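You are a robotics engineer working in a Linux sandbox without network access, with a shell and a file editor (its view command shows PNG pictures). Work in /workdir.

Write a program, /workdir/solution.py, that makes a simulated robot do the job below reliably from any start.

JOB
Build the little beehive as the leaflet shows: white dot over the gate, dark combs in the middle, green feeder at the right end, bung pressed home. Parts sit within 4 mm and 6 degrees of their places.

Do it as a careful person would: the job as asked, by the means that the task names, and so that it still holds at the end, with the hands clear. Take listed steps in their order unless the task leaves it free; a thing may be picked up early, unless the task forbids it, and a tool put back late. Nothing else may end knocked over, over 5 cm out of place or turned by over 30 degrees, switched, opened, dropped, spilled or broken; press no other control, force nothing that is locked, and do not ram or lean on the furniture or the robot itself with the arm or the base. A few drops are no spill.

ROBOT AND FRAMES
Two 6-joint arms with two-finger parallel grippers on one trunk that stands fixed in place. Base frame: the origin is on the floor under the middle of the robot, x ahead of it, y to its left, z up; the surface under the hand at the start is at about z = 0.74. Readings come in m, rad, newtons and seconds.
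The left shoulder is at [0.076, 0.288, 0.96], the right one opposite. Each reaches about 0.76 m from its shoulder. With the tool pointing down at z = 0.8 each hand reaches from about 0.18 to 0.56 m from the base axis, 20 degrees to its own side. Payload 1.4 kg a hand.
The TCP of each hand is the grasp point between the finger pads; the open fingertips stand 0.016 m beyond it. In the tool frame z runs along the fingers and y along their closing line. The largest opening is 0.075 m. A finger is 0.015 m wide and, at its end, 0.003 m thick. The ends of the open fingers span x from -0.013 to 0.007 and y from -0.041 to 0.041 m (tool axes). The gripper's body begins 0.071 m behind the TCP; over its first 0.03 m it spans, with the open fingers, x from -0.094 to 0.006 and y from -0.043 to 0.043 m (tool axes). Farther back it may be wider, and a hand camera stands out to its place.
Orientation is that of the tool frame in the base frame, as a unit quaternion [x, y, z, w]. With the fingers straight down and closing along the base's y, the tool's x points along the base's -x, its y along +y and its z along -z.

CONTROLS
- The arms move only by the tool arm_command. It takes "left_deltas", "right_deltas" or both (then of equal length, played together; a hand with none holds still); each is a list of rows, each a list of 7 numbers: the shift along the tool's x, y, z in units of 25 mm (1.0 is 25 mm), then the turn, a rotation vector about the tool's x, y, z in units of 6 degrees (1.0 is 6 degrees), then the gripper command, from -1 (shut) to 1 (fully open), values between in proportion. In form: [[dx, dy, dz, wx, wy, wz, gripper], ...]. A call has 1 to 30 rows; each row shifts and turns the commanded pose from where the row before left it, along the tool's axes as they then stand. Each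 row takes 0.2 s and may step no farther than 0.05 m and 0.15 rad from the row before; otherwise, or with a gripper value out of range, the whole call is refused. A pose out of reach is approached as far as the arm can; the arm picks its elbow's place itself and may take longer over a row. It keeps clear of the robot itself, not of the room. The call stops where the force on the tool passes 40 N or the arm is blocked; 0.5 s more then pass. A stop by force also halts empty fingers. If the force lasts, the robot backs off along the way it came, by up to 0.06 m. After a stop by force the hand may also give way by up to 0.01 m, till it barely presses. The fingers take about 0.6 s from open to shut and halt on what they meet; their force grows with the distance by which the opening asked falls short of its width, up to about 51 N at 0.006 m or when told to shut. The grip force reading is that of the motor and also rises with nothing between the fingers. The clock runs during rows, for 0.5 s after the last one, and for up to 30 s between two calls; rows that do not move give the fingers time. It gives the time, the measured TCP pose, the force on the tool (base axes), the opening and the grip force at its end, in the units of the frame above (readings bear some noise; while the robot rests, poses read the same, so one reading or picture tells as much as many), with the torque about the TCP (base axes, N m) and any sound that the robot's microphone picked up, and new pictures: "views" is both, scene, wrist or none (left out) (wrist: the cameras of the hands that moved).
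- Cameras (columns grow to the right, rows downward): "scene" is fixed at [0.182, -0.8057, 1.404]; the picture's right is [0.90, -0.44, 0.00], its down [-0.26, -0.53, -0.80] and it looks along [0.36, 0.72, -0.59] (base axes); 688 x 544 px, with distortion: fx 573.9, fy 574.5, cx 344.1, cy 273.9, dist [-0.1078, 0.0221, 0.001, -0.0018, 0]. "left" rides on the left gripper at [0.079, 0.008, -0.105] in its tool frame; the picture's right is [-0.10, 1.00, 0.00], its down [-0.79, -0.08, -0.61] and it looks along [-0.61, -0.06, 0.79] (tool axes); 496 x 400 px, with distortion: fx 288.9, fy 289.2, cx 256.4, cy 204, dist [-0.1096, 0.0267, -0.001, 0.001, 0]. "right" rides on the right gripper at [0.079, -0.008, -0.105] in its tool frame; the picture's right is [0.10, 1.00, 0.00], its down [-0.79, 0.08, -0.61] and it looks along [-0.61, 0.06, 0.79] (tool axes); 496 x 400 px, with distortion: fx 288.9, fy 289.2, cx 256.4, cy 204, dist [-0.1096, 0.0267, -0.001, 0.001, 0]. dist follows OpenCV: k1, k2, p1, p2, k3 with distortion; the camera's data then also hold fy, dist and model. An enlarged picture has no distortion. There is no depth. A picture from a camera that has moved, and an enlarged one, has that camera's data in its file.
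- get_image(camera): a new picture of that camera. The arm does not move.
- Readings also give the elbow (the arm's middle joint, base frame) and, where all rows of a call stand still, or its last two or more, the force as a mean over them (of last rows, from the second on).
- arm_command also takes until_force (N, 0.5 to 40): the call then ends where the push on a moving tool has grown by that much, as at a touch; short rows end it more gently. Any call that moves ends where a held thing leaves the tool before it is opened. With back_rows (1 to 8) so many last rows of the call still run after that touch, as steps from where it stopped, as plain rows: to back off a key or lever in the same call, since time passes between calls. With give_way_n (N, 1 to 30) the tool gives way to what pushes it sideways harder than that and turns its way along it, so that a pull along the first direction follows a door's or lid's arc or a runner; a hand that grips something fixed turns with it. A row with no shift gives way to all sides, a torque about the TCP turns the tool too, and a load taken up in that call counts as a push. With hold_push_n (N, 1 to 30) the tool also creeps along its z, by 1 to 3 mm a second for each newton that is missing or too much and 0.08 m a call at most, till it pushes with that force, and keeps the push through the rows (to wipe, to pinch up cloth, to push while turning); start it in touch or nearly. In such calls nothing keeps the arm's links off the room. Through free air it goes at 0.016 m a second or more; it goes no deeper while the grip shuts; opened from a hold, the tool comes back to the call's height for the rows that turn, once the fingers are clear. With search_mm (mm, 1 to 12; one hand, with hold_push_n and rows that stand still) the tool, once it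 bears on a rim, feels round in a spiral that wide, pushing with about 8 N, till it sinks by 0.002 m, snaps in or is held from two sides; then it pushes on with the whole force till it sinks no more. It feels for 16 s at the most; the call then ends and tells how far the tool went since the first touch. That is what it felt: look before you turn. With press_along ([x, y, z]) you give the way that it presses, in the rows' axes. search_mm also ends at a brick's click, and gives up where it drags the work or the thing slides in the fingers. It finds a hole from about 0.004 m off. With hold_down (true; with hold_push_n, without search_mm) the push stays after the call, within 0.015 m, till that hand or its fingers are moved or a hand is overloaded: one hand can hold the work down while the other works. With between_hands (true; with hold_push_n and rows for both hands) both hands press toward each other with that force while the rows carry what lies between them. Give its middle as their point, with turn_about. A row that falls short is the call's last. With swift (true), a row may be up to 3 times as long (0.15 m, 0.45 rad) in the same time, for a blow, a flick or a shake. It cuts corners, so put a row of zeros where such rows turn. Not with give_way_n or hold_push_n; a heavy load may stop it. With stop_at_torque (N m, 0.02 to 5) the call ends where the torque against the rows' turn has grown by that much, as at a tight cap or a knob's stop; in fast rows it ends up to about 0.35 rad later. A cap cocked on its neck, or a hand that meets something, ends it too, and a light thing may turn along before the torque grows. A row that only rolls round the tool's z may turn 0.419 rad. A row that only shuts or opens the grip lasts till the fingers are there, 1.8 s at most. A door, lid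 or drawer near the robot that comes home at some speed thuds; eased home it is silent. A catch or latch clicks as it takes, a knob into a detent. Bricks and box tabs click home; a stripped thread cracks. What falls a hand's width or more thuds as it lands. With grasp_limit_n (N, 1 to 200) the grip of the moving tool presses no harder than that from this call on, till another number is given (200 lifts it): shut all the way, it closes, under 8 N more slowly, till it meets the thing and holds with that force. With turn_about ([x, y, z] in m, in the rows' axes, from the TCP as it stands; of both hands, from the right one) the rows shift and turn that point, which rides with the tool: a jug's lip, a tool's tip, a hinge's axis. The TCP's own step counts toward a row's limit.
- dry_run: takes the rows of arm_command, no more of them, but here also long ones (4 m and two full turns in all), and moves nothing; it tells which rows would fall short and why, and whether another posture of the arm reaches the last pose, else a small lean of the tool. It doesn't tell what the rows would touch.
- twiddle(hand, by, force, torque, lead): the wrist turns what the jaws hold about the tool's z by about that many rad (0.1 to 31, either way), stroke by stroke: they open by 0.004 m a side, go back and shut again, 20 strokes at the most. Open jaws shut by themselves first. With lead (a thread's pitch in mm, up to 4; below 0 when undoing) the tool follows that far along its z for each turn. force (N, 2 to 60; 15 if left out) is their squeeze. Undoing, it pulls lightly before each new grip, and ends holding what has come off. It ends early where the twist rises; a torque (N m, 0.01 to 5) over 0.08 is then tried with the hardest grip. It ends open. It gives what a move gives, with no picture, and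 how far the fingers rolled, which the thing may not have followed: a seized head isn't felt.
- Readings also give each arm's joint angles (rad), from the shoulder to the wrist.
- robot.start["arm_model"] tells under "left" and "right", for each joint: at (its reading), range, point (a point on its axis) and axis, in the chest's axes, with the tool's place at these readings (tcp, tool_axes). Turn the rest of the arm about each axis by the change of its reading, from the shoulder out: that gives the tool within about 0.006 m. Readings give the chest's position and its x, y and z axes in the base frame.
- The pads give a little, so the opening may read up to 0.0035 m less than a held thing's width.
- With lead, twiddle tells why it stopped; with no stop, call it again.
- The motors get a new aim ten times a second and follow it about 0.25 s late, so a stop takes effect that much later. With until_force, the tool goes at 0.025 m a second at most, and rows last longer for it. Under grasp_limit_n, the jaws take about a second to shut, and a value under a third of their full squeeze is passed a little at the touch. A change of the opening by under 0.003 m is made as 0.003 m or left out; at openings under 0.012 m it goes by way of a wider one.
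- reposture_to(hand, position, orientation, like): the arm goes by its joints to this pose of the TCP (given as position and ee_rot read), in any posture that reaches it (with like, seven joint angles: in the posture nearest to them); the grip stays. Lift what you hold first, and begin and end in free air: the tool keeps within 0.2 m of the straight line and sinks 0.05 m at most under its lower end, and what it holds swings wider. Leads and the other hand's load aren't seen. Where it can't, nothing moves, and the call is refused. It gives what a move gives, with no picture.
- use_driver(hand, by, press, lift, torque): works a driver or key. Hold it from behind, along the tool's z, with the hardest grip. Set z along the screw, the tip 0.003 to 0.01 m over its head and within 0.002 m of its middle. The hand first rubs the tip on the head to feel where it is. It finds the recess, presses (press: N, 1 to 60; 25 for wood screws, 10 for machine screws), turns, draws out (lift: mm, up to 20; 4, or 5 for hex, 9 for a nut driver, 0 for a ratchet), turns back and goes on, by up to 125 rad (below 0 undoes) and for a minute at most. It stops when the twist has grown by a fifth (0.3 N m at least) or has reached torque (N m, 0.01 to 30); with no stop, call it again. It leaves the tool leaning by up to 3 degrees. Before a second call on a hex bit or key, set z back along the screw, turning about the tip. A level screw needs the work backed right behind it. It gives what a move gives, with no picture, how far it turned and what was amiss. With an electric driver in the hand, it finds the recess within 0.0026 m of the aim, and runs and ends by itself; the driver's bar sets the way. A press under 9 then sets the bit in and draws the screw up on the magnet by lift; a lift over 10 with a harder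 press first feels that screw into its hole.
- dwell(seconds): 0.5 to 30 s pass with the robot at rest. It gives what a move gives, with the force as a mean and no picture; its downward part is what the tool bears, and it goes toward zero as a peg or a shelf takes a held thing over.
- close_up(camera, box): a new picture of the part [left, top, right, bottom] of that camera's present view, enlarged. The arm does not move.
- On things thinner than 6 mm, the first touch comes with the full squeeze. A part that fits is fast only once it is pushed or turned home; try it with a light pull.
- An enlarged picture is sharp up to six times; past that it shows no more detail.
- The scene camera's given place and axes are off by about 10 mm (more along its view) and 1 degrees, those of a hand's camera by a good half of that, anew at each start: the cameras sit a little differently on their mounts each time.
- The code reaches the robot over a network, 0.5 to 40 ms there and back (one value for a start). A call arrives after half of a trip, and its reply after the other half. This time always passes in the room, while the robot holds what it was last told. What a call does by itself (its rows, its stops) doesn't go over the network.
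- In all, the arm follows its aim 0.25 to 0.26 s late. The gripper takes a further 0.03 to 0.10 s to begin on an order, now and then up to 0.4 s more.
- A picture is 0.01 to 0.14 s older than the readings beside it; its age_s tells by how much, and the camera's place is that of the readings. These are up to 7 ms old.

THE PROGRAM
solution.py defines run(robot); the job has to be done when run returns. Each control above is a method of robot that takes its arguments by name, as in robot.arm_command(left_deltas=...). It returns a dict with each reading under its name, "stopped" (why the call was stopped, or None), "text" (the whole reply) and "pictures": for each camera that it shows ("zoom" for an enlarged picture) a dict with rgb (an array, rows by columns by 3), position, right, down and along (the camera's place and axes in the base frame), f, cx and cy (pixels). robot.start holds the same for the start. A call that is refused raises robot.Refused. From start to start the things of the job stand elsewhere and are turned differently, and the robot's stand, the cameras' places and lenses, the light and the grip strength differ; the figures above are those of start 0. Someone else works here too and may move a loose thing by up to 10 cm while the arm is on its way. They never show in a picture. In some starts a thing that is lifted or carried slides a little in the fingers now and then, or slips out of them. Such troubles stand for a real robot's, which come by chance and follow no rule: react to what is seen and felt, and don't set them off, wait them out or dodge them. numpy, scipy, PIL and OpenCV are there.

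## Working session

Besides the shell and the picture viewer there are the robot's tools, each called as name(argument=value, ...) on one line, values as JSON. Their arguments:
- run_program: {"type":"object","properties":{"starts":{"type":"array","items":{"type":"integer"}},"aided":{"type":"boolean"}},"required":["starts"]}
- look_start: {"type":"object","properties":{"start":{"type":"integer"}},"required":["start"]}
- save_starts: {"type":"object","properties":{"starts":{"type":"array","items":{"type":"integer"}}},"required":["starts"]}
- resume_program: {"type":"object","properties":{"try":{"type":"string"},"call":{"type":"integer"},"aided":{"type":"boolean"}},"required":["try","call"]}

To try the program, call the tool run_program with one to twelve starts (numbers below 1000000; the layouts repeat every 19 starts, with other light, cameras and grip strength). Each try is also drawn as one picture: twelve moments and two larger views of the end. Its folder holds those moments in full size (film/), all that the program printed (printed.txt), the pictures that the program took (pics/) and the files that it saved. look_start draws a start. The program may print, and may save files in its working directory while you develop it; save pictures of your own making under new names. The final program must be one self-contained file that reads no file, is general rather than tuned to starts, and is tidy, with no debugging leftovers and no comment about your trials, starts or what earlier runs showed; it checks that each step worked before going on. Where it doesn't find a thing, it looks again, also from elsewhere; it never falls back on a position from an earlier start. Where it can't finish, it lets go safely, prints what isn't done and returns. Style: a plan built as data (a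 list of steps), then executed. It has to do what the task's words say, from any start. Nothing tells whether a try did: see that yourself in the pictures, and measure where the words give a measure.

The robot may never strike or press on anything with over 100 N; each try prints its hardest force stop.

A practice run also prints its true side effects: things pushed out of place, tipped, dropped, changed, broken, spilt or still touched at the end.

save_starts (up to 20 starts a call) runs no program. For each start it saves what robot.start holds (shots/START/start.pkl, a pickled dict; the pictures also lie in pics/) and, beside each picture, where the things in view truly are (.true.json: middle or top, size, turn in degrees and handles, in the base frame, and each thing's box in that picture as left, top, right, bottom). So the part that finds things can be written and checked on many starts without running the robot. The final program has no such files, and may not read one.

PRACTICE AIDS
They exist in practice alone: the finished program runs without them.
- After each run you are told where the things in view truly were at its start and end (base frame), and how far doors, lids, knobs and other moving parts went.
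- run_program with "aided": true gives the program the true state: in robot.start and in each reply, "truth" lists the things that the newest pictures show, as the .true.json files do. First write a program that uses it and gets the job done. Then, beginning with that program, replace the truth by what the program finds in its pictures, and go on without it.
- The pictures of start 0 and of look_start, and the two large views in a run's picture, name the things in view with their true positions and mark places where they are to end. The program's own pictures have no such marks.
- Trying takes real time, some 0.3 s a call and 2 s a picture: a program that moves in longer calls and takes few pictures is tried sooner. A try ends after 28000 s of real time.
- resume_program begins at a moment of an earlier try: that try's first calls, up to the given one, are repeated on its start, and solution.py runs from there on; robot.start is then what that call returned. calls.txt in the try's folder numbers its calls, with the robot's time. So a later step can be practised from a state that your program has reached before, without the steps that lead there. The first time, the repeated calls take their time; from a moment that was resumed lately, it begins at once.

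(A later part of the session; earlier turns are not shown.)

```bash
cd /workdir/dev; cat s6_plan.py
```

```text
from s5_find import *  #dev

# ---------------------------------------------------------------- the parts, and how to hold them

LEANS = (12, 25, 35, 45, 54, 62, 70)
ROUND = range(0, 360, 20)
LIFT, SLIDE = False, True
TIP = (3, 0, 12)


def hand_spheres(opening):
    """Centres and radii of spheres that cover a hand."""
    body = [(-44, 0, -120, 33), (-44, 0, -165, 36), (-44, 0, -225, 42), (10, 0, -114, 10), (35, 0, -114, 10), (60, 0, -114, 11)]
    body += [(x, y, z, 8) for x, z in ((85.5, -106.5), (88.5, -123.5), (78.5, -116.5), (95.5, -113.5)) for y in (-12, 12)]
    body += [(x, y, -78, 17) for x in (-82, -44, -7) for y in (-29, 0, 29)]
    finger = [(-55, 13, -50, 9), (0, 13, -50, 9), (-38, 8, -30, 6.5), (2, 8, -30, 6.5)]
    tip = [(-22, 3.3, -12, 3.3), (5, 3.3, -12, 3.3), (-13, 2.5, 0, 2.5), (5, 2.5, 0, 2.5), (-3.5, 1.5, 14, 1.5), (5.4, 1.5, 14, 1.5)]
    rows = np.array(body + [(x, s * (y + 500 * opening), z, r) for x, y, z, r in finger + tip for s in (-1, 1)]) / 1000
    return rows[:, :3], rows[:, 3]


CENTRES, RADII = hand_spheres(0)
FINGERS = CENTRES[:, 2] > -0.06
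RADII, COUNTS = RADII + np.where(FINGERS, -0.003, 0.002), np.where(FINGERS, 2.0, 1.0)


def distances(P, bodies, far=0.07):
    """How far points are from the nearest body, up to `far`."""
    flat_P = P.reshape(-1, 3)
    d = np.full(len(flat_P), far)
    low = np.nonzero(flat_P[:, 2] < max([apply(b.T, b.shape.corners)[:, 2].max() for b in bodies] + [-9]) + far)[0]
    x, y, z = flat_P[low].T.copy()
    for body in bodies:
        box = apply(body.T, body.shape.corners)
        (x0, y0, z0), (x1, y1, z1) = box.min(0) - far, box.max(0) + far
        near = low[(x > x0) & (x < x1) & (y > y0) & (y < y1) & (z > z0) & (z < z1)]
        for chunk in np.array_split(near, len(near) // 20000 + 1) if len(near) else ():
            d[chunk] = np.minimum(d[chunk], body.shape.depth(apply(inv(body.T), flat_P[chunk])))
    return d.reshape(P.shape[:-1])


def carried(T, P):
    """Points (..., n, 3) that ride on poses (..., 4, 4)."""
    return P @ np.swapaxes(T[..., :3, :3], -1, -2) + T[..., None, :3, 3]


def raised(T, height):
    T = T.copy()
    T[..., 2, 3] += height
    return T


def crowding(clear):
    """The cost of passing this close to something."""
    return np.where(clear < 0, np.inf, 2.5 * np.maximum(1 - clear / 0.014, 0) ** 2)


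class Kind:
    """A sort of part: its shape, how many ways round it looks the same, its weight, and its grasps.

    Each spot is (point, headings, width, opening, cost, whether the part may only be slid), in mm and degrees;
    `pad` is the point between the fingers that goes there.
    """

    def __init__(self, shape, turns=1, weight=0.0, rise=0.03, spots=(), pad=(0, 0, 0), passable=False, skews=()):
        self.shape, self.turns, self.weight, self.rise, self.skews = shape, turns, weight, rise, skews
        self.round = turns > 2
        size = shape.hi - shape.lo
        grid = [np.linspace(a, b, int(n / 0.022) + 2) for a, b, n in zip(shape.lo, shape.hi, size)]
        P = np.stack(np.meshgrid(*grid), -1).reshape(-1, 3)
        self.skin = P[((P == shape.lo) | (P == shape.hi)).any(1)]
        rows = [(pose(np.array(point) / 1000, tool_axes(*np.radians([heading, lean]))) @ pose(np.array(pad) / -1000),
                 width / 1000, opening / 1000, cost + (lean / 48) ** 2, slide)
                for point, headings, width, opening, cost, slide in spots for heading in headings for lean in LEANS]
        if rows:
            G, width, opening, cost, slide = (np.array(column) for column in zip(*rows))
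            spheres = np.array([hand_spheres(each)[0] for each in opening])
            P = carried(G, spheres)
            own = np.min([distances(P + UP * h, [Body("", shape, np.eye(4))]) for h in (0, 0.02, 0.045)], 0) - RADII
            cost = cost + crowding(own[:, ~FINGERS].min(1))
            ok = np.isfinite(cost)
            self.G, self.width, self.opening, self.cost, self.slide, self.spheres, P = (
                each[ok] for each in (G, width, opening, cost, slide, spheres, P))
            apart = np.array([(np.linalg.norm(p[:, None] - P[:, None], axis=3) - RADII - RADII[:, None]).min((1, 2))
                              for p in P]) if passable else None
            self.clash = None if apart is None else crowding(0.5 * (apart - 0.016))

    def unlike(self, G):
        """How far each grasp is from this one."""
        return ((self.G - G) ** 2).sum((1, 2)) / 0.05 + ((self.G - G)[:, :3, 3] ** 2).sum(1) / 0.02 ** 2

    def nearest(self, G):
        return self.unlike(G).argmin()

    def copies(self, T):
        """The poses in which the part looks the same."""
        return np.array([T @ flat(0, 0, 0, 2 * math.pi * k / self.turns) for k in range(self.turns)])


def frame_kind(shape):
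    spots = [((0, y, 99), (h,), 18, 31, (y / 36) ** 2, LIFT)
             for h in (90, -90) for y in np.sign(h) * np.array([-42, -28, -14, 0, 20])]
    return Kind(shape, 2, 0.8, 0.11, spots, passable=True)


def make_kinds():
    posts = [((x, -68, 36), (0, 90, 180, 270), 20, 42, 0, LIFT) for x in (-34, 34)]
    rails = [((x, 96.6, 36), (0, 180), 11, 34, 1, SLIDE) for x in (-70, 0, 70)]
    rails += [((x, y, 36), (90, 270), 11, 34, 1, SLIDE) for x in (-124.8, 124.8) for y in (-15, 50)]
    walls = [((x, y, 100), (0, 180), 14, 40, (x / 40) ** 2, LIFT) for x in (-68, -34, 0, 34, 68) for y in (-66, 66)]
    walls += [((x, y, 98), (90, 270), 14, 40, 3 + abs(y) / 20, LIFT) for x in (-111, 111) for y in (-30, 0, 30)]
    handle = [((x, 0, 85), (0, 180), 20, 46, (x / 30) ** 2, LIFT) for x in (-32, -16, 0, 16, 32)]
    handle += [((x, 0, 93), (0, 180), 20, 46, 0, SLIDE) for x in (-24, 0, 24)]
    return {
        "floor": Kind(floor_shape(), 1, 3.5, 0.025, posts + rails),
        "gate": Kind(gate_shape(), 2, 0.2, 0.035, [((x, 0, 36), (0, 180), 8, 32, abs(x) / 8, LIFT) for x in (-12, 0, 12)]),
        "box": Kind(box_shape(), 1, 3.6, 0.05, walls),
        "comb": frame_kind(frame_shape(DARK, 9)),
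        "foundation": frame_kind(frame_shape(PINE, 1)),
        "feeder": frame_kind(feeder_shape()),
        "crown board": Kind(crown_shape(), 2, 1.3, 0.03, [((0, 0, 15), ROUND, 52, 75, 0, LIFT)], TIP),
        "bung": Kind(bung_shape(), len(ROUND), 0.2, 0.04, [((0, 0, 22), ROUND, 38, 64, 0, LIFT)], TIP),
        "roof": Kind(roof_shape(), 2, 3.5, 0.075, handle, passable=True, skews=(15, 28, 40, 50)),
        "frame": Kind(any_frame_shape(), 2),
        "rack": Kind(rack_shape(), 2), "gate block": Kind(holder_shape(), 2), "leaflet": Kind(leaflet_shape())}


class Part(Body):
    def __init__(self, name, kind, T):
        super().__init__(name, kind.shape, T)
        self.kind, self.snapped, self.pushes, self.haunts = kind, False, 0, []
        self.sureness = 0.0 if name in ("floor", "box") else np.inf  # that it is not the other way round


# ---------------------------------------------------------------- planning

HANDS = tuple(SIDE)
REGRASP, HANDOVER = 9.0, 6.0


def spacing(T, shape, bodies):
    """The least gap, seen from above, between a shape's outline at poses (..., 4, 4) and the bodies' outlines."""
    mine = carried(T, shape.corners)[..., :2]
    least = np.full(T.shape[:-2], 1.0)
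    for body in bodies:
        theirs = apply(body.T, body.shape.corners)[:, :2]
        axes = np.concatenate([np.broadcast_to(body.T[:2, :3], T[..., :2, :3].shape), T[..., :2, :3]], -1)
        axes = axes / np.maximum(np.linalg.norm(axes, axis=-2, keepdims=True), 0.3)
        a, b = mine @ axes, theirs @ axes
        apart = np.maximum(a.min(-2) - b.max(-2), b.min(-2) - a.max(-2))
        least = np.minimum(least, np.where(np.linalg.norm(axes, axis=-2) > 0.9, apart, -1).max(-1))
    return least


def level_poses(x, y, z, yaw):
    x, y, z, yaw = np.broadcast_arrays(x, y, z, yaw)
    T = np.tile(np.eye(4), x.shape + (1, 1))
    T[..., 0, 0], T[..., 0, 1], T[..., 1, 0], T[..., 1, 1] = np.cos(yaw), -np.sin(yaw), np.sin(yaw), np.cos(yaw)
    T[..., :3, 3] = np.stack([x, y, z], -1)
    return T


class Planner:
    """Chooses grasps, resting places on the way and the hive's site, from what the arms can reach."""

    def __init__(self, arms, room, parts):
        self.arms, self.room, self.parts, self.rng = arms, room, parts, np.random.default_rng(0)
        self.table, self.shunned = None, {}

    def map_table(self, seen):
        """Notes the area that the things stand on and, from the points seen of it, where the table begins."""
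        used = np.vstack([apply(part.T, part.shape.corners)[:, :2] for part in self.parts])
        self.table = ConvexHull(used).equations
        near = min(np.percentile(seen[:, 0], 0.1), used[:, 0].min()) - 0.015
        self.room[0].local = pose((max(near - self.room[0].shape.lo[0], 0.0), 0, 0))

    def others(self, part):
        """The parts that stay behind when this one is taken."""
        return [other for other in self.parts if part not in other.line() and not isinstance(other.line()[-1], Arm)]

    def on_table(self, T, shape):
        """Whether the shape keeps to the area that the things stood on at first, which is surely table."""
        P = carried(T, shape.corners)[..., :2]
        return (P @ self.table[:, :2].T + self.table[:, 2]).max((-1, -2)) < 0.02

    def holding(self, kind, stations, bodies, rise, itself=(), spheres=None):
        """The cost [station, hand, grasp] of holding a part at each station, and of lifting it straight up."""
        T = (stations[:, None] if stations.ndim == 3 else stations) @ kind.G
        cost, above = np.empty((len(T), 2, len(kind.G))), raised(T, np.where(kind.slide, 0.03, max(rise, 0.04)))
        for h, hand in enumerate(HANDS):
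            margin = self.arms[hand].joints_for(T)[1]
            ok = margin > 0.02
            margin[ok] = np.minimum(margin[ok], self.arms[hand].joints_for(above[ok])[1] + 0.02)
            cost[:, h] = np.where(margin > 0.02, 3 * np.maximum(1 - margin / 0.3, 0) ** 2 + 200 * np.maximum(0.07 - margin, 0), np.inf)
        s, g = np.nonzero(np.isfinite(cost).any(1))
        P = carried(T[s, g], kind.spheres[g] if spheres is None else spheres)
        d = np.minimum(distances(P, bodies), distances(P + 0.035 * UP, bodies))
        d = np.minimum(d, distances(P, itself) + np.where(FINGERS, -0.002, 0.008))
        cost[s, :, g] += crowding(((d - RADII) * COUNTS).min(1))[:, None]
        return cost + kind.cost / 2

    def slidable(self, start, stations, shape, bodies):
        """Whether a part can be slid straight from its pose to each station."""
        t = np.linspace(0.15, 0.85, 6)[:, None]
        turn = wrap(np.arctan2(stations[:, 1, 0], stations[:, 0, 0]) - yaw_of(start))
        p = start[:3, 3] + t[..., None] * (stations[:, :3, 3] - start[:3, 3])
        way = level_poses(p[..., 0], p[..., 1], TABLE_Z, yaw_of(start) + t * turn)
        return (spacing(way, shape, bodies) > min(0.004, spacing(start, shape, bodies))).all(0)

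    def picking(self, part, starts):
        """The cost [hand, grasp] of taking a part, and the turn by which the closing fingers are to set it straight."""
        kind, others = part.kind, self.others(part)
        cost = self.holding(kind, starts, others + self.room, kind.rise).min(0)
        skew = np.zeros(cost.shape)
        for angle in np.radians([s * a for a in kind.skews for s in (-1, 1)]):
            turned = np.array([[start @ pose(p) @ flat(0, 0, 0, angle) @ pose(-p) for p in kind.G[:, :3, 3]] for start in starts])
            wide = self.holding(kind, turned, others + self.room, kind.rise, [part], hand_spheres(OPEN)[0])
            room = spacing(turned, kind.shape, others)[:, None]
            wide = (wide + np.where(room > -0.012, 200 * np.maximum(0.008 - room, 0), np.inf)).min(0) + 2 + 6 * abs(angle)
            cost, skew = np.minimum(cost, wide), np.where(wide < cost, angle, skew)
        return cost + self.shunned.get(part, 0.0), skew

    def shun(self, part, hand, g):
        """Makes a grasp that failed, and those much like it, less attractive."""
        alike = np.exp(-part.kind.unlike(part.kind.G[g]))
        self.shunned[part] = self.shunned.get(part, 0.0) + 2.5 * np.outer(np.array(HANDS) == hand, alike)

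    def table_stations(self, part, count):
        """Free places on the table near a part, upright."""
        n = 6000
        x, y = (part.T[:2, 3] + self.rng.normal(size=(n, 2)) * self.rng.uniform(0.02, 0.16, (n, 1))).T
        T = level_poses(x, y, TABLE_Z, self.rng.uniform(0, 2 * math.pi, n))
        return T[self.on_table(T, part.shape) & (spacing(T, part.shape, self.others(part)) > 0.02)][:count]

    def air_stations(self, part):
        """Places between the two arms where a part may change hands."""
        T = level_poses(*np.meshgrid((0.35, 0.4, 0.45), (-0.06, 0, 0.06), (0.87, 0.92, 0.96), np.radians(range(0, 360, 20))))
        T = T.reshape(-1, 4, 4)
        return T[distances(carried(T, part.kind.skin), self.others(part) + self.room).min(1) > 0.04]

    def ways(self, part, starts, far):
        """All ways of coming to hold a part: rounds of (cost [hand, grasp], the moves that lead to each)."""
        kind, others = part.kind, self.others(part)
        if isinstance(part.parent, Arm):
            cost = np.full((2, len(kind.G)), np.inf)
            cost[HANDS.index(part.parent.side), kind.nearest(inv(part.local))] = 0.0
            rounds = [(cost, lambda h, g: [])]
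        else:
            cost, skew = self.picking(part, starts)
            rounds = [(cost, lambda h, g: [("take", HANDS[h], g, skew[h, g])])]
        if not far:
            return rounds
        table = self.table_stations(part, 260)
        at_table = self.holding(kind, table, others + self.room, kind.rise)
        stuck = np.where(kind.slide & ~self.slidable(part.T, table, kind.shape, others)[:, None], np.inf, 0)[:, None]
        moved = 8 * np.linalg.norm(table[:, :2, 3] - part.T[:2, 3], axis=1)

        def regrasp(cost, moves, extra):
            down = (cost + at_table + extra).reshape(len(table), -1)
            up = (down.min(1) + moved + REGRASP)[:, None, None] + at_table

            def trace(h, g):
                s = up[:, h, g].argmin()
                return moves(*np.unravel_index(down[s].argmin(), cost.shape)) + [("put", table[s]), ("take", HANDS[h], g, 0)]
            return up.min(0), trace

        def handover(cost, moves):
            across = (cost + at_air)[:, ::-1, :, None] + kind.clash + at_air[:, :, None, :] + HANDOVER

            def trace(h, g):
                s, first = np.unravel_index(across[:, h, :, g].argmin(), across[:, h, :, g].shape)
                return moves(1 - h, first) + [("pass", air[s], HANDS[h], g)]
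            return across.min((0, 2)), trace

        if len(table):
            rounds.append(regrasp(*rounds[0], stuck))
            rounds.append(regrasp(*rounds[1], 0.0))
        if kind.clash is not None:
            air = self.air_stations(part)
            at_air = self.holding(kind, air, others + self.room, 0.0) + np.where(kind.slide, np.inf, 0)
            rounds += [handover(*each) for each in rounds] if len(air) else []
        return rounds

    def route(self, part, goal, afresh=False):
        """The cheapest list of moves that brings a part to its goal, or None; `afresh` asks for another grasp."""
        kind, others = part.kind, self.others(part)
        goals = kind.copies(goal)
        placing = self.holding(kind, goals, others + self.room, kind.rise, spheres=hand_spheres(kind.width.max())[0])
        placing += np.where(kind.slide & (goal[2, 3] > TABLE_Z + 0.005), np.inf, 0)
        stuck = np.where(kind.slide & ~self.slidable(part.T, goals, kind.shape, others)[:, None], np.inf, 0)[:, None]
        for far in (False, True):
            rounds = self.ways(part, part.T[None], far)
            total = np.array([cost + placing + (stuck if k == 0 else 0) for k, (cost, _) in enumerate(rounds)])
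            total[0] += 30 * afresh
            if total.min() < (np.inf if far else REGRASP):
                k, s, h, g = np.unravel_index(total.argmin(), total.shape)
                self.last = total.min()  #dev
                return rounds[k][1](h, g) + [("put", goals[s])]
        return None

    def site(self, jobs):
        """Where to build: the pose of the floor from which all (part, place on the floor) are easiest to do."""
        floor = jobs[0][0]
        ways = [[cost for cost, _ in self.ways(part, part.kind.copies(part.T), not part.kind.round)] for part, _ in jobs]

        def free(spots, most):
            T = level_poses(*spots.T[:2], TABLE_Z, spots[:, 2])
            T = T[self.on_table(T, floor.shape)]
            return T[spacing(T, floor.shape, self.others(floor)) > 0.008][:most]

        def best(sites, count, hindered=True):
            return sites[np.argsort(self.toil(sites, jobs, ways, hindered))[:count]]

        spots = self.rng.uniform((0.42, -0.15, -math.pi), (0.76, 0.3, math.pi), (300000, 3))
        sites = free(spots[np.argsort(spots[:, 0] + self.rng.exponential(0.15, len(spots)))], 2500)
        sites = best(best(np.concatenate([floor.T[None], sites]), 80, False), 5)
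        for _ in range(3):
            spots = np.array([(*site[:2, 3], yaw_of(site)) for site in sites] * 100)
            sites = best(np.concatenate([sites, free(spots + self.rng.normal(size=spots.shape) * (0.008, 0.008, 0.07), 40)]), 5)
        return sites[0]

    def toil(self, sites, jobs, ways, hindered):
        """The cost of building at each site; `hindered` counts in how the hive there hinders taking the parts."""
        floor = jobs[0][0]
        built, waiting = [], self.others(floor)
        total = 3 * np.maximum(1 - spacing(sites, floor.shape, waiting) / 0.03, 0) ** 2
        for (part, place), (direct, *roundabout) in zip(jobs, ways):
            kind, waiting = part.kind, [other for other in waiting if other is not part]
            roundabout = np.minimum(np.min(roundabout + [direct + 30], 0), 60.0)
            if part is floor:
                stuck = kind.slide & ~self.slidable(part.T, sites, kind.shape, waiting)[:, None]
                direct = direct + np.where(stuck, np.inf, 0)[:, None]
            elif hindered:
                P = carried(np.linalg.inv(sites)[:, None] @ part.T @ kind.G, kind.spheres)
                free, direct = direct.min(), direct + crowding(((distances(P, built) - RADII) * COUNTS).min(-1))[:, None]
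                roundabout = roundabout + np.minimum(direct.min((1, 2), keepdims=True), 99) - min(free, 99)
            inside = crowding((distances(carried(place @ kind.G, kind.spheres), built) - RADII)[:, ~FINGERS].min(1))
            placing = self.holding(kind, sites @ place, waiting + self.room, kind.rise) + inside
            placing += np.where(kind.slide & (part is not floor), np.inf, 0)
            stays = (sites == part.T).all((1, 2))
            total += np.where(stays, 0.0, np.minimum((np.minimum(direct, roundabout) + placing).min((1, 2)), 200))
            built.append(Body("", part.shape, place))
            self.detail = (self.detail if len(built) > 1 else []) + [total.copy()]  #dev
        self.best, self.detail = total.min(), np.diff(np.array(self.detail)[:, total.argmin()], prepend=0)  #dev
        return total

    def figure(self, arm, q):
        """Centres and radii of spheres that cover an arm at joint readings (..., 6)."""
        centres, radii = hand_spheres(arm.gap if arm.held else max(arm.gap, arm.opening))
        elbow, wrist = np.moveaxis(arm.joints_at(q)[..., 1:3, :], -2, 0)
        forearm = np.stack([elbow + t * (wrist - elbow) for t in (0, 0.25, 0.5, 0.75, 1)], -2)
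        return np.concatenate([carried(arm.pose_at(q), centres), forearm], -2), np.r_[radii, np.full(5, 0.055)]

    def clearance(self, arm):
        """How far a hand, with what it holds, is from the things on the table."""
        P, radii = self.figure(arm, arm.q)
        if arm.held:
            P, radii = np.r_[P, apply(arm.held.T, arm.held.kind.skin)], np.r_[radii, np.zeros(len(arm.held.kind.skin))]
        return (distances(P, self.others(arm.held) + self.room[:1]) - radii).min()

    def refuge(self, arm):
        """The nearest place on the table where the hand can put down what it holds."""
        part = arm.held
        table = self.table_stations(part, 260)
        cost = self.holding(part.kind, table, self.others(part) + self.room, 0.0)
        cost = cost[:, HANDS.index(arm.side), part.kind.nearest(inv(part.local))]
        if not np.isfinite(cost).any():
            raise Mishap(f"no room for the {part.name}")
        return table[(cost + 8 * np.linalg.norm(table[:, :2, 3] - part.T[:2, 3], axis=1)).argmin()]

    def parking(self, arm, eye):
        """Joint readings at which an arm is out of the way, and hides little of the table from the scene camera."""
        side = SIDE[arm.side]
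        T = np.array([pose(shoulder(arm.side) + [r * math.cos(a), r * math.sin(a), z], tool_axes(a + roll, lean))
                      for a in side * np.radians([15, 35, 55, 75, 95]) for r in (0.22, 0.28) for z in (0.0, 0.05)
                      for lean in (0.1, 0.4) for roll in (-1.2, 0, 1.2)])
        q, margin = arm.joints_for(T)
        P, radii = self.figure(arm, q)
        rays = unit(np.pad(pixels((0.3, -0.45), (0.9, 0.6), 0.04).reshape(-1, 2), ((0, 0), (0, 1))) + TABLE_Z * UP - eye)
        aside = ((P - eye) ** 2).sum(-1)[..., None] - ((P - eye) @ rays.T) ** 2
        hidden = (aside < (radii[:, None] + 0.01) ** 2).any(1).mean(1)
        clear = (distances(P, self.room) - radii).min(1)
        return q[(hidden + 0.012 * np.abs(q[:, [0, 5]]).sum(1) + (margin < 0.15) + (clear < 0.02)).argmin()]

    def path(self, arm, goal, slide=False):
        """Joint readings, one a row, that lead to the goal's clear of everything, keeping a held part level."""
        held, start = arm.held, arm.q
        bodies = self.others(held) + self.room + self.arms[OTHER[arm.side]].bodies()
        other = self.arms[OTHER[arm.side]].held
        bodies += [] if other in (None, held) else [other]
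        ends = arm.pose_at(np.array([start, goal]))
        ups = held.local[:3, 2] if held else None
        t = np.linspace(0, 4, 33)
        hats = np.maximum(1 - np.abs(t[:, None] - np.arange(5)), 0)

        def trace(knots):
            """Knots (..., 3, 6) hold the progress, a shift, a turn and a lean, on top of the straight way in joints."""
            u = hats[:, 1:4] @ knots[..., :1] + hats[:, 4:]
            bump = hats[:, 1:4] @ knots[..., 1:]
            T = arm.pose_at(start + u * (goal - start))
            if held:
                want = unit((1 - u) * (ends[0, :3, :3] @ ups) + u * (ends[1, :3, :3] @ ups))
                turn = Rotation.from_rotvec(np.cross(T[..., :3, :3] @ ups, want).reshape(-1, 3))
                T[..., :3, :3] = turn.as_matrix().reshape(T[..., :3, :3].shape) @ T[..., :3, :3]
            else:
                T[..., :3, :3] = T[..., :3, :3] @ Rotation.from_rotvec(bump.reshape(-1, 5)[:, 4:] * [0, 1, 0]).as_matrix().reshape(T[..., :3, :3].shape)
            T[..., :3, :3] = level_poses(0, 0, 0, bump[..., 3])[..., :3, :3] @ T[..., :3, :3]
            T[..., :3, 3] += bump[..., :3]
            if slide:
                T[..., 2, 3] = ends[0, 2, 3] + u[..., 0] * (ends[1, 2, 3] - ends[0, 2, 3])
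            q, margin = arm.joints_for(T)
            P, radii = self.figure(arm, q)
            clear = (distances(P, bodies) - radii).min(-1)
            if held:
                skin = carried(T @ held.local, held.kind.skin)
                clear = np.minimum(clear, distances(skin, [b for b in bodies if not (slide and b is self.room[0])]).min(-1))
            steps = np.linalg.norm(np.diff(T[..., :3, 3], axis=-2), axis=-1) + 0.12 * np.abs(np.diff(q, axis=-2)).max(-1)
            gone = np.pad(np.cumsum(steps, -1), [(0, 0)] * (steps.ndim - 1) + [(1, 0)])
            slope = 0.0 if slide else 0.2
            need = np.minimum(clear[..., :1] + slope * gone, clear[..., -1:] + slope * (gone[..., -1:] - gone))
            need = np.minimum(need - 0.003, 0.003 if slide else 0.016)
            reach = np.minimum(0.05, np.minimum(margin[..., :1], margin[..., -1:]) - 0.01)
            wrong = np.maximum(need - clear, 0) + 0.2 * np.maximum(reach - margin, 0) + np.maximum(steps.max(-1) - 0.09, 0)[..., None]
            near = (np.maximum(1 - clear[..., 1:] / 0.035, 0) ** 2 * steps).sum(-1)
            return gone[..., -1] + 4 * near + 60 * wrong.sum(-1), wrong.max(-1), q, gone, clear

        best = np.zeros((3, 6))
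        best[:, 0] = (0.25, 0.5, 0.75)
        cost, wrong, q, gone, clear = trace(best)
        sigma = np.array([0.15, 0.05, 0.05, 0.05, 0.2, 0.2]) * (0.4 if slide else 1.0)
        for attempt in range(14):
            if wrong <= 0 and (cost < 1.35 * gone[-1] or attempt >= 4):
                break
            scale = self.rng.uniform(0.1, 1.0 if attempt % 4 < 2 else 0.4, (40, 1, 1))
            knots = best + sigma * scale * (self.rng.normal(size=(40, 3, 6)) + self.rng.normal(size=(40, 1, 6)))
            if attempt == 0:
                knots[:20, :, 0] = (0.02, 0.5, 0.98)
                knots[:20, :, 3] = np.linspace(0.02, 0.17, 20)[:, None]
                knots[:20:2, :, [1, 2, 4, 5]] = 0
            knots[..., 0] = np.clip(knots[..., 0], 0, 1)
            tried = trace(knots)
            k = tried[0].argmin()
            if tried[0][k] < cost:
                best, (cost, wrong, q, gone, clear) = knots[k], (each[k] for each in tried)
        if wrong > 0.004:
            raise Mishap("no free way")
        pace = np.minimum(np.clip(0.9 * clear, 0.014, 0.045), 0.012 + 0.35 * np.minimum(gone, gone[-1] - gone))
        rows = np.r_[0, np.cumsum(np.diff(gone) / pace[1:] + 1e-9)]
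        at = np.linspace(0, rows[-1], int(rows[-1]) + 3)[1:]
        return np.stack([np.interp(at, rows, each) for each in q.T], -1)
```

```bash
cd /workdir/dev; cat s5_find.py; cat lab.py; cat lg.sh st.py sh.py ed.py build.py
```

```text
from s4_arm import *  #dev

# ---------------------------------------------------------------- searching pictures by colour

# Lit and shaded looks of each material beside the table: log(red/green), log(blue/green), log(green), and their spreads.
LOOKS = np.array([
    (TABLE, 0, 0, -0.03, 0.05, 0.06, 0.25), (TABLE, -0.03, 0.02, -0.5, 0.06, 0.07, 0.25),
    (PINE, -0.03, -0.07, 0.46, 0.06, 0.07, 0.14), (PINE, 0.04, -0.2, 0, 0.06, 0.07, 0.3),
    (CORK, 0.08, -0.22, -0.2, 0.08, 0.08, 0.4), (BLUE, -0.6, 0.5, -0.05, 0.13, 0.13, 0.6),
    (YELLOW, -0.06, -0.43, 0.5, 0.07, 0.1, 0.2), (YELLOW, 0.03, -0.65, 0.05, 0.08, 0.12, 0.35),
    (RED, 1.05, 0.05, -1, 0.25, 0.15, 0.5), (GREEN, -0.79, -0.25, 0.29, 0.15, 0.12, 0.3),
    (GREEN, -0.6, -0.3, -0.7, 0.2, 0.15, 0.7), (DARK, 0.22, -0.03, -0.66, 0.08, 0.08, 0.25),
    (DARK, 0.26, -0.18, -1.5, 0.15, 0.15, 0.45), (TEAK, 0.28, -0.2, -0.3, 0.09, 0.07, 0.35),
    (WHITE, -0.14, 0.19, 0.5, 0.07, 0.08, 0.28), (WAX, 0.12, -0.56, -0.6, 0.1, 0.15, 0.55),
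    (ANY, -0.32, 0.19, -0.2, 0.06, 0.05, 0.5)])
MIDDLE, REACH = np.array([0.64, 0.05]), np.array([0.4, 0.66])  # the area in which things may stand


def pixels(lo, hi, step):
    return np.stack(np.meshgrid(np.arange(lo[0], hi[0], step), np.arange(lo[1], hi[1], step)), -1)


def on_table(eye, rays):
    return eye + rays * ((TABLE_Z - eye[2]) / np.minimum(rays[:, 2:], -0.02))


class Colours:
    """Which material each pixel of a view shows, and where the known things leave that unexplained."""
    STEP = 2

    def __init__(self, view, clutter):
        self.view, self.eye = view, view.camera.T[:3, 3]
        uv = pixels((0, 0), view.size, self.STEP)
        self.size, self.uv = uv.shape[:2], uv.reshape(-1, 2)
        rays, colour = view.rays(self.uv), view.soft[::self.STEP, ::self.STEP].reshape(-1, 3)
        hidden = cast(self.eye, rays, clutter)[0].reshape(self.size).astype(np.float32)
        self.hidden = cv2.erode(hidden, np.ones((5, 5))).ravel()
        xy = on_table(self.eye, rays)[:, :2]
        bare = (np.abs(xy - MIDDLE) < REACH - 0.1).all(1) & np.isinf(self.hidden) & (suits(tones(colour), TABLE) > 0.6)
        c = np.log(colour + 12) - np.log((np.median(colour[bare], 0) if bare.sum() > 300 else [138, 120, 97]) + np.array(12))
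        c = np.c_[c[:, 0] - c[:, 1], c[:, 2] - c[:, 1], c[:, 1]]
        like = np.zeros((BAR + 1, len(c)), np.float32)
        for stuff, *look in LOOKS:
            like[int(stuff)] = np.maximum(like[int(stuff)], np.exp(-0.5 * (((c - look[:3]) / look[3:]) ** 2).sum(1)))
        self.like = like / (like.max(0) + 0.02)
        self.like[BAR] = self.like[[PINE, GREEN, DARK]].max(0)
        self.like[ANY] = 0.4
        top = cv2.erode((self.like[TABLE] > 0.8).reshape(self.size).astype(np.uint8), np.ones((4, 4))).ravel() > 0
        top &= (np.abs(xy - MIDDLE) < REACH + 0.08).all(1)
        self.table = np.r_[xy[top], MIDDLE + 0.05 * np.eye(3, 2)]
        self.rim = ConvexHull(self.table).equations

    def explain(self, known):
        """Counts what the known bodies cover as explained, but for where their colours are wrong."""
        self.eye = self.view.camera.T[:3, 3]
        t, stuff, _, _ = cast(self.eye, self.view.rays(self.uv), known)
        self.near = np.minimum(t + 0.01, self.hidden)
        self.gain = self.like - np.maximum(self.like[stuff, np.arange(len(t))], 0.4)
        self.gain[ANY], self.gain[TABLE] = 0.0, 0.6 * np.where(np.isinf(t), self.gain[TABLE], 0.0)

    def lookup(self, P):
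        """The pixels of points (..., 3), and whether they are in sight."""
        uv, z = self.view.project(P)
        cell = np.clip(np.rint(uv / self.STEP).astype(int), 0, np.array(self.size[::-1]) - 1)
        index = cell[..., 1] * self.size[1] + cell[..., 0]
        return index, self.view.inside(uv, 0) & (z > 0.02) & (np.linalg.norm(P - self.eye, axis=-1) < self.near[index])

    def rate(self, P, stuff):
        """For points (..., n, 3): how much better their materials suit the picture than what is known."""
        index, seen = self.lookup(P)
        return self.gain[stuff, index] * seen

    def template(self, group, T):
        """Points that the view would show of a body with its riders at a pose, and of the table round them.

        Gives the points, their materials and the area that each stands for.
        """
        group[0].T = T
        corners = np.vstack([apply(body.T, body.shape.corners) for body in group])
        axes = np.linalg.svd([corners.mean(0) - self.eye])[2]
        Q = (corners - self.eye) @ axes.T
        lo, hi = (Q[:, 1:] / Q[:, :1]).min(0), (Q[:, 1:] / Q[:, :1]).max(0)
        step = math.sqrt(np.prod(hi - lo)) / 22
        grid = pixels(lo - 3 * step, hi + 3 * step, step)
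        rays = unit(np.insert(grid.reshape(-1, 2), 0, 1.0, axis=1) @ axes) * np.sign(Q[0, 0])
        t, stuff, _, who = cast(self.eye, rays, group)
        near = cv2.dilate((who >= 0).reshape(grid.shape[:2]).astype(np.uint8), np.ones((5, 5))).ravel() > 0
        P = np.where((who >= 0)[:, None], self.eye + np.minimum(t, 9)[:, None] * rays, on_table(self.eye, rays))
        return P[near], np.where(who >= 0, stuff, TABLE)[near], (step * Q[:, 0].mean()) ** 2

    def score(self, group):
        """The mean gain over what is in sight of a body and its riders, and the share that is in sight."""
        P, stuff, _ = self.template(group, group[0].T)
        seen = self.lookup(P[stuff > TABLE])[1]
        return self.rate(P, stuff).sum() / max(seen.sum(), 1), seen.sum() / max(len(seen), 1)

    def candidates(self, group, rest, turns, centre, reach, count=3):
        """The likeliest poses, with their gains, of a body that stands as `rest` does within reach of a point."""
        step = max(0.008, group[0].shape.radius / 9)
        grid = np.pad(pixels(centre - reach, centre + reach, step).reshape(-1, 2), ((0, 0), (0, 1)))
        uv, z = self.view.project(grid + TABLE_Z * UP)
        beyond = (grid[:, :2] @ self.rim[:, :2].T + self.rim[:, 2]).max(1)
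        grid = grid[self.view.inside(uv, 0) & (z > 0.05) & (beyond < 5 * step)]
        if not len(grid):
            return []

        def gains(at, yaw, shifts, most):
            P, stuff, area = self.template(group, flat(*at, yaw) @ rest)
            few = np.random.default_rng(0).permutation(len(P))[:most]
            return area * len(P) * self.rate(P[few] + shifts[:, None], stuff[few]).mean(1)

        yaws = np.arange(0, 2 * math.pi / turns - 0.01, math.radians(20))
        rough, tiles = np.zeros((len(yaws), len(grid))), (grid - grid.min(0)) // (0.28, 0.45, 1) @ (1, 10, 0)
        for tile in tiles == np.unique(tiles)[:, None]:
            middle = grid[tile].mean(0)
            rough[:, tile] = [gains(middle, yaw, grid[tile] - middle, 170) for yaw in yaws]
        found, near = [], np.pad(pixels((-2, -2), (2.1, 2.1), 0.5).reshape(-1, 2), ((0, 0), (0, 1))) * step
        for _ in range(count):
            k, peak = np.unravel_index(rough.argmax(), rough.shape)
            if rough[k, peak] <= 0:
                break
            rough[:, np.linalg.norm(grid - grid[peak], axis=1) < 4 * step] = 0
            turned = yaws[k] + np.radians([-16, -8, 0, 8, 16])
            fine = np.array([gains(grid[peak], yaw, near, 600) for yaw in turned])
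            k, best = np.unravel_index(fine.argmax(), fine.shape)
            found.append((fine.max(), flat(*(grid[peak] + near[best]), turned[k]) @ rest))
        return sorted(found, key=lambda option: -option[0])
# development harness
from s8_job import *
from dv import overlay, wire
import pickle, time, traceback
np.set_printoptions(precision=1,suppress=True,linewidth=200)
MM=np.array([1e3,1e3,1e3,57.3,57.3,57.3])
NM={'hive floor':'floor','hive box':'box','crown board':'crown board','hive roof':'roof','cork bung':'bung','entrance gate':'gate','gate block':'gate block','frame rack':'rack','foundation frame':'foundation','comb frame':'comb','frame feeder':'feeder','leaflet':'leaflet'}
def fm(T): return f'({T[0,3]*1000:.0f},{T[1,3]*1000:.0f},{T[2,3]*1000:.0f},{math.degrees(yaw_of(T)):.0f})'
def show(part,r):
    if r is None: return 'NONE'
    k=part.kind; o=''
    def gr(h,g): return f"{h[0]}{math.degrees(math.acos(-k.G[g][2,2])):.0f}{'s' if k.slide[g] else ''}{np.round(k.G[g][:2,3]*1e3).astype(int)}"
    for m in r:
        if m[0]=='take': o+=gr(m[1],m[2])+(f'~{math.degrees(m[3]):.0f}' if m[3] else '')
        if m[0]=='put': o+='>'+fm(m[1])
        if m[0]=='pass': o+='='+fm(m[1])+gr(m[2],m[3])
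    return o
class Tap:
    """records all calls"""
    def __init__(s,robot): s.r=robot; s.start=robot.start; s.Refused=robot.Refused; s.log=[]; s.n=0; s.truth={}; s.time=0; s.spent=0
    def __getattr__(s,name):
        def f(**k):
            t=time.time(); r=getattr(s.r,name)(**k); s.n+=1; s.time=r.get('time_s',s.time); s.spent+=time.time()-t
            s.log.append((name,k,{a:b for a,b in r.items() if a!='pictures'}))
            odd={a:b for a,b in r.items() if not a.startswith(('left','right','chest','time','truth','text','pictures','taken')) and 'times;' not in a and not a.startswith('stop') and b}
            if odd: s.say('REPLY',odd)
            if r.get('truth'): s.truth=r['truth']
            return r
        return f
class Lab(Builder):
    def __init__(s,robot):
        s.f=open('log.txt','w'); s.n=0; s.t0=time.time(); s.tap=Tap(robot); s.tap.say=s.say; super().__init__(s.tap,leaflet_steps())
    def say(s,*a): print(f'[{s.tap.n} {s.tap.time:.0f}s {time.time()-s.t0:.0f}]',*a,file=s.f,flush=True)
    def note(s,tag,*w):
        if tag=='fit':
            F,views,rated,bad=w
            s.snaps=getattr(s,'snaps',[])+[(s.n+k,v.camera.T,v.camera.name,v.f,v.c,v.dist,[(p.name,p.T) for p in s.parts+s.robot_bodies()]) for k,v in enumerate(views)]
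            for v in views: cv2.imwrite(f'r{s.n:03d}.jpg',v.rgb[...,::-1],[1,95]); cv2.imwrite(f'o{s.n:03d}.jpg',overlay(v,F.edges)[...,::-1]); s.n+=1
            moved=[f'{b.name[:4]}{twist(st,b.local)*MM}' for b,st in zip(F.free,F.start) if gap(st,b.local)[0]>.002 or gap(st,b.local)[1]>.025]
            s.say(f'  o{s.n-len(views)}',' '.join(f'{p.name[:3]}:{q:.1f}/{n}/{l:.1f}' for p,(q,n,l) in rated.items() if n>=10 and (l<.45 or isinstance(p.parent,Arm))),*moved,'BAD' if bad else '',*[p.name for p in bad])
        elif tag in('candidate','tried'): s.say(tag,w[0].name,fm(w[0].T),*[f'{x:.2f}' for x in w[1:]])
        elif tag=='route': s.say('ROUTE',w[0].name,fm(w[0].T),show(*w),f'{s.planner.last:.1f}')
        elif len(w)>2 and isinstance(w[-1],Part):
            s.say(tag,*[x*MM if np.shape(x)==(6,) else x for x in w[:-2]],'| err',s.err(*w[-2:]))
        else: s.say(tag,*[x*MM if isinstance(x,np.ndarray) and x.shape==(6,) else x for x in w])
    def true(s,p):
        c=apply(p.T,p.shape.centre); T=[t for t in s.tap.truth if NM.get(t['name'])==p.name]
        return min(T,key=lambda t:np.linalg.norm(t['centre']-c)) if T else None
    def err(s,p,o):
        a,b=s.true(p),s.true(o)
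        if not a or not b: return ''
        d=(apply(p.T,p.shape.centre)-apply(o.T,o.shape.centre))-(np.array(a['centre'])-b['centre'])
        return f"{d@o.T[:3,:3]*1e3} t{a['tilt']}"
    def keep(s):
        d={k:v for k,v in s.__dict__.items() if k not in('f','tap','robot','t0','last','n')}; d['snaps']=[]
        for a in s.arms.values(): a.robot=a.on_reply=None
        pickle.dump(d,open(f'state{s.tap.n}.pkl','wb'))
        for a in s.arms.values(): a.robot,a.on_reply=s.tap,s.on_reply
    @classmethod
    def restore(cls,robot,path):
        s=cls.__new__(cls); s.__dict__.update(pickle.load(open(path,'rb'))); s.f=open('log.txt','w'); s.n=0; s.t0=time.time(); s.robot=s.tap=Tap(robot); s.tap.say=s.say; s.tap.n=int(path.split('state')[-1][:-4])
        for a in s.arms.values(): a.robot,a.on_reply=s.tap,s.on_reply
        for a in s.arms.values(): a.servo.restart(a.q)
        s.kinds=make_kinds(); s.planner.shunned={}
        for p in s.parts+s.lost:
            p.kind=s.kinds[p.name]; p.shape=p.kind.shape
            for k,v in Part(p.name,p.kind,p.T).__dict__.items(): p.__dict__.setdefault(k,v)
        for old,new in zip(s.steps[::-1],leaflet_steps()[::-1]):
            old.__dict__.update({k:v for k,v in new.__dict__.items() if k not in('part','rounds','failures','accepted','tries','aim_off') or k not in old.__dict__})
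        return s
    def from_truth(s):
        for arm in s.arms.values(): s.park(arm)
        v=View(s.picture('scene'),s.scene); T=list(s.tap.truth); have={t['name'] for t in T}; T+=[t for t in s.tap.start['truth'] if t['name'] not in have]
        s.say([t['name'] for t in T])
        for t in sorted(T,key=lambda t:t['name'] not in('frame rack','gate block')):
            if t['name'] in NM:
                n=NM[t['name']]; s.add(n,flat(*t['centre'][:2],t['foot_top_z'][0],math.radians(t['yaw'])),FLAT,s.part('rack') if n in('comb','foundation','feeder') else s.part('gate block') if n=='gate' else None)
        if not any(p.name=='leaflet' for p in s.parts):
            c=Colours(v,s.robot_bodies()).candidates(s.kinds['leaflet'].shape,pose((0,0,.74)),1,np.array([.85,.05]),(.25,.4)); s.add('leaflet',c[0][1],FLAT*400)
        s.say([p.name for p in s.parts]); s.fit([v]); s.planner.map_table()
    def report(s,truth):
        o=''
        for p in s.parts:
            T=[t for t in truth if NM.get(t['name'])==p.name]
            if T and p.name!='leaflet':
                c=apply(p.T,p.shape.centre); t=min(T,key=lambda t:np.linalg.norm(t['centre']-c))
                o+=f" {p.name[:3]} {np.linalg.norm(c-t['centre'])*1e3:.0f},{math.degrees(wrap(yaw_of(p.T)-math.radians(t['yaw']),2*math.pi/p.kind.turns)):.0f}"+(f'[{p.sureness:.0f}]' if p.sureness<1e9 else '')
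        return o+' LOST '*bool(s.lost)+' '.join(p.name for p in s.lost)
    def save(s):
        s.say('robot calls took',round(s.tap.spent)); pickle.dump((s.tap.start,[(n,k,{a:b for a,b in r.items() if a!='pictures'}) for n,k,r in s.tap.log]),open('log.pkl','wb')); pickle.dump(s.snaps,open('snaps.pkl','wb'))
def go(robot,state=None,cls=None):
    cls=cls or Lab
    c=cls.restore(robot,state) if state else cls(robot)
    try:
        if not state: c.survey(); c.say('FOUND',c.report(robot.start.get('truth',[])))
        c.build(); c.finish(); c.say('END',[s.name for s in c.steps if not c.done(s)])
    except Exception: c.say(traceback.format_exc())
    finally: c.save()
#!/bin/bash
# usage: lg.sh run [from] [to]  -- short log
f=$(ls -d /workdir/runs/$1* | head -1)/log.txt
awk -v a=${2:-0} -v b=${3:-99999} '{n=substr($1,2)+0; if(n>=a && n<=b) print}' $f | grep -v "^\[[0-9 s]*\]   o" | grep -v "candidate\|tried\|sides\|best of\|^ \[\|] frames\| down \| pressed \| gap \|REPLY .'stop" | cut -c1-150
# per part: calls, aims, dips, mishaps
import sys,glob,re
for d in sorted(sum([glob.glob('/workdir/runs/'+a+'*') for a in sys.argv[1:]],[])):
    rows=[]; o=''
    for l in open(d+'/log.txt',errors='ignore'):
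        m=re.match(r'\[(\d+) (\d+)s \d+\] (\S+) ?(.*)',l)
        if not m:
            if 'Error' in l: o+=' '+l.strip()
            continue
        n,t,tag,rest=m.groups()
        if tag=='ROUTE': rows.append([rest[:4],int(n),0,0,'',re.sub(r'\[[^]]*\]|\([^)]*\)| [\d.]+$','',rest.split(') ',1)[1]).strip()])
        elif rows and tag=='aimed': rows[-1][2]+=1
        elif rows and tag=='dipped': rows[-1][3]+=1
        elif rows and tag=='MISHAP': rows[-1][4]+=' !'+rest[:60]
        elif tag=='END': o+=f' END {n} calls {t}s '+rest
    print(d.split('/')[-1],o); print('   ','; '.join(f'{r[1]} {r[0]} {r[5]} a{r[2]}d{r[3]}{r[4]}' for r in rows))
import sys,cv2
sys.path.insert(0,'/workdir/dev')
from sheet import sheet
run=sys.argv[1]; idx=eval(sys.argv[2]); cols=int(sys.argv[3]) if len(sys.argv)>3 else 3; w=int(sys.argv[4]) if len(sys.argv)>4 else 520
import glob
run=glob.glob(f'/workdir/runs/{run}*')[0]
sheet([(i,cv2.imread(f'{run}/o{i:03d}.jpg')[...,::-1]) for i in idx if glob.glob(f'{run}/o{i:03d}.jpg')],'/tmp/s.png',cols,w)
def rep(f,a,b,n=1):
    s=open(f).read(); assert s.count(a)==n,(f,s.count(a),a[:70]); open(f,'w').write(s.replace(a,b))
import re,sys
HEAD='''"""Builds the beehive: floor, gate, box, combs, foundations, feeder, crown board, bung and roof.

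The parts are found by their colours and then tracked by fitting solid models to the edges in the pictures,
which also tells how far off the readings of the soft arms are. The plan is the list in leaflet_steps().
"""
import contextlib
import itertools
import math

import cv2
import numpy as np
from scipy.optimize import linear_sum_assignment
from scipy.spatial import ConvexHull
from scipy.spatial.transform import Rotation
'''
out=HEAD
for f in 's1_kin s2_shape s3_see s4_arm s5_find s6_plan s7_cell s8_job'.split():
    L=[l for l in open(f'/workdir/dev/{f}.py').read().split('\n') if not l.endswith('#dev') and not re.match(r'(import|from) ',l)]
    out+='\n\n'+'\n'.join(L).strip('\n')+'\n'
out=re.sub(r'\n{3,}(    )',r'\n\n\1',out)
out=re.sub(r'\n{4,}','\n\n\n',out).replace('reply = self.reply =','reply =')
compile(out,'solution.py','exec')
open(sys.argv[1] if len(sys.argv)>1 else '/workdir/solution.py','w').write(out)
print(out.count('\n'),'lines')
```

```bash
cd /workdir/dev; grep -n "o10[5-9] \|o11[0-4] \|best of\|MISHAP\|ROUTE" /workdir/runs/021_start73/log.txt | cut -c1-220 | head -60; python3 sh.py 021_start73 "[106,107,108,109]" 2 700
```

```text
2:[4 14s 19] best of leaflet [6.6] [-4.4  1.7 -8.3 -1.  -0.  -2.1]
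6:[5 14s 23] best of box [8.8 8.7] [   1.     0.1   -5.3   -0.4    0.2 -178.5]
11:[6 14s 25] best of roof [8.8] [ 3.   4.1 -2.4 -0.2  0.1  3.8]
15:[7 14s 28] best of rack [7.9] [ 3.1  1.1 -2.9  0.2 -0.2  1.6]
26:[8 14s 32] best of floor [9.3 5.3] [  14.8   -3.6   24.4   -0.3    2.6 -178.1]
31:[9 14s 35] best of crown board [9.5] [-5.7  1.5  0.8  0.   0.2 -3.6]
35:[10 14s 42] best of gate block [8.8] [-1.7 -0.9 -2.2  0.  -0.1 -3.5]
39:[11 14s 43] best of bung [8.8] [-0.7  1.1 -4.3 -0.2  0.  -0.2]
57:[26 69s 103] ROUTE floor (699,102,740,-97) l54[-34 -68]>(672,-2,740,-63) 3.8
68:[50 142s 175] ROUTE gate (535,146,745,85) l54[0 0]>(614,-32,759,117) 1.3
86:[78 184s 223] ROUTE box (726,485,740,74) l62[-34  66]>(741,467,740,3)l54[-34 -66]>(690,7,758,-63) 14.6
94:[100 222s 268] ROUTE box (744,469,740,3) l54[-34 -66]>(691,8,758,-63) 2.0
98:[107 235s 280] MISHAP stopped in row 9 (left hand): the arm was blocked; the commanded pose is now the measured one
99:[108 238s 283] MISHAP stopped in row 7 (left hand): the arm was blocked; the commanded pose is now the measured one
100:[108 238s 283] ROUTE box (695,456,782,4) >(733,483,740,5)l54[-34 -66]>(691,8,758,-63) 12.4
102:[113 246s 295] MISHAP stopped in row 5 (left hand): the held thing left the tool; the commanded pose is now the measured one
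106:[118 259s 306] best of box [8.8 8.2] [  -4.1   15.5   -0.3    0.     0.1 -177.6]
110:[118 259s 306] ROUTE box (739,484,740,6) l62[-34 -66]>(691,8,758,-63) 3.5
114:[127 281s 322] MISHAP stopped in row 8 (left hand): the arm was blocked; the commanded pose is now the measured one
115:[128 284s 324] MISHAP stopped in row 7 (left hand): the arm was blocked; the commanded pose is now the measured one
116:[128 284s 324] ROUTE box (688,469,776,6) >(738,466,740,4)l54[-34 -66]>(691,8,758,-63) 12.6
119:[138 296s 340] ROUTE box (743,466,740,4) l45[-68 -66]>(694,9,758,-63) 4.1
123:[152 319s 356] MISHAP stopped in row 8 (left hand): the arm was blocked; the commanded pose is now the measured one
124:[153 321s 358] ROUTE box (717,459,803,4) >(694,9,758,-63) 2.1
135:[191 378s 424] MISHAP the box cannot be brought over its place
136:[192 380s 426] MISHAP stopped in row 6 (left hand): the arm was blocked; the commanded pose is now the measured one
137:[193 382s 428] ROUTE box (687,16,858,-64) >(694,8,758,-63) 32.1
150:[224 424s 480] ROUTE comb (510,-347,749,82) r70[0 0]>(688,22,770,117) 2.3
158:[239 466s 519] best of comb [3.8] [ 0. -0.  0. -0. -0.  0.]
159:[239 466s 519] best of comb [4.4] [-0.1  0.5 -0.7  1.4 -0.4 -1. ]
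172:[263 497s 554] ROUTE comb (533,-186,750,82) r70[0 0]>(704,-8,770,117) 2.3
176:[272 514s 570]   o106 com:0.7/258/0.4 box:0.6/118/0.4 
177:[272 514s 570] best of comb [7.] [-0.  0. -0.  0.  0. -0.]
178:[272 514s 570] best of comb [7.] [ 0.   0.1 -0.1  0.1  0.1 -0. ]
179:[276 524s 582]   o108 com:0.2/72/0.3 BAD comb
180:[276 524s 583]   o110  
181:[276 524s 583] best of comb [3.2] [ 0.  0. -0.  0.  0. -0.]
182:[276 524s 583] best of comb [3.5 2.7 2.3 3.3 1.6 4.2 1.7] [-1.4 61.2 24.5 45.5  1.1 -2.2]
183:[276 524s 584]   o112 com:0.5/42/0.4 
184:[276 524s 584] MISHAP out of reach
185:[276 524s 584] ROUTE comb (752,9,906,115) >(447,16,740,176)r70[0 0]>(704,-8,769,117) 14.0
186:[280 537s 597]   o114 com:0.3/167/0.4 BAD comb
188:[280 537s 597] best of comb [3.7] [ 0.   0.1 -0.1  0.1 -0.  -0. ]
189:[280 537s 598] best of comb [3.7 5.  3.3 4.3 4.7 4.3 4.7] [ 3.3 52.1 13.2 37.1 -2.1  0.8]
192:[290 551s 612] best of comb [3.5] [-0.1 -0.   0.   0.  -0.   0. ]
193:[290 551s 612] best of comb [4.8] [  0.6 -18.7  -0.1   0.    0.   -0.5]
195:[290 551s 612] ROUTE comb (453,42,740,177) r62[ 0 14]>(703,-9,770,117) 4.7
200:[300 568s 629] MISHAP the fingers did not get to the comb
201:[301 570s 631] ROUTE comb (459,47,741,174) r70[ 0 28]>(703,-9,770,117) 4.8
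208:[310 583s 647] best of comb [4.6] [-0. -0.  0. -0. -0. -0.]
209:[310 583s 647] best of comb [4.5] [  0.6  -6.1   8.7 -10.3  -0.6   0.1]
212:[314 592s 661] best of comb [1.9] [-0.  -0.1 -0.  -0.   0.  -0. ]
213:[314 592s 661] best of comb [2.4 2.9 2.2 2.6 2.6 2.5 1.8] [ 1.5 52.6  0.1 33.9 -0.1  0.4]
216:[314 592s 662] MISHAP the comb is not where it was
217:[314 592s 662] ROUTE comb (706,-10,893,117) >(703,-9,770,117) 1.8
220:[317 595s 669] best of comb [2.2] [ 0.  0. -0.  0. -0. -0.]
221:[317 595s 670] best of comb [3.3 3.4 2.4 2.5 2.9 2.3 1.9] [ 2.3 53.7 -1.1 34.8 -0.7  0.9]
224:[317 595s 671] MISHAP the comb is not where it was
225:[317 595s 671] ROUTE comb (706,-8,887,117) >(703,-9,770,117) 1.8
228:[320 599s 677] best of comb [2.3] [-0. -0. -0. -0.  0. -0.]
```

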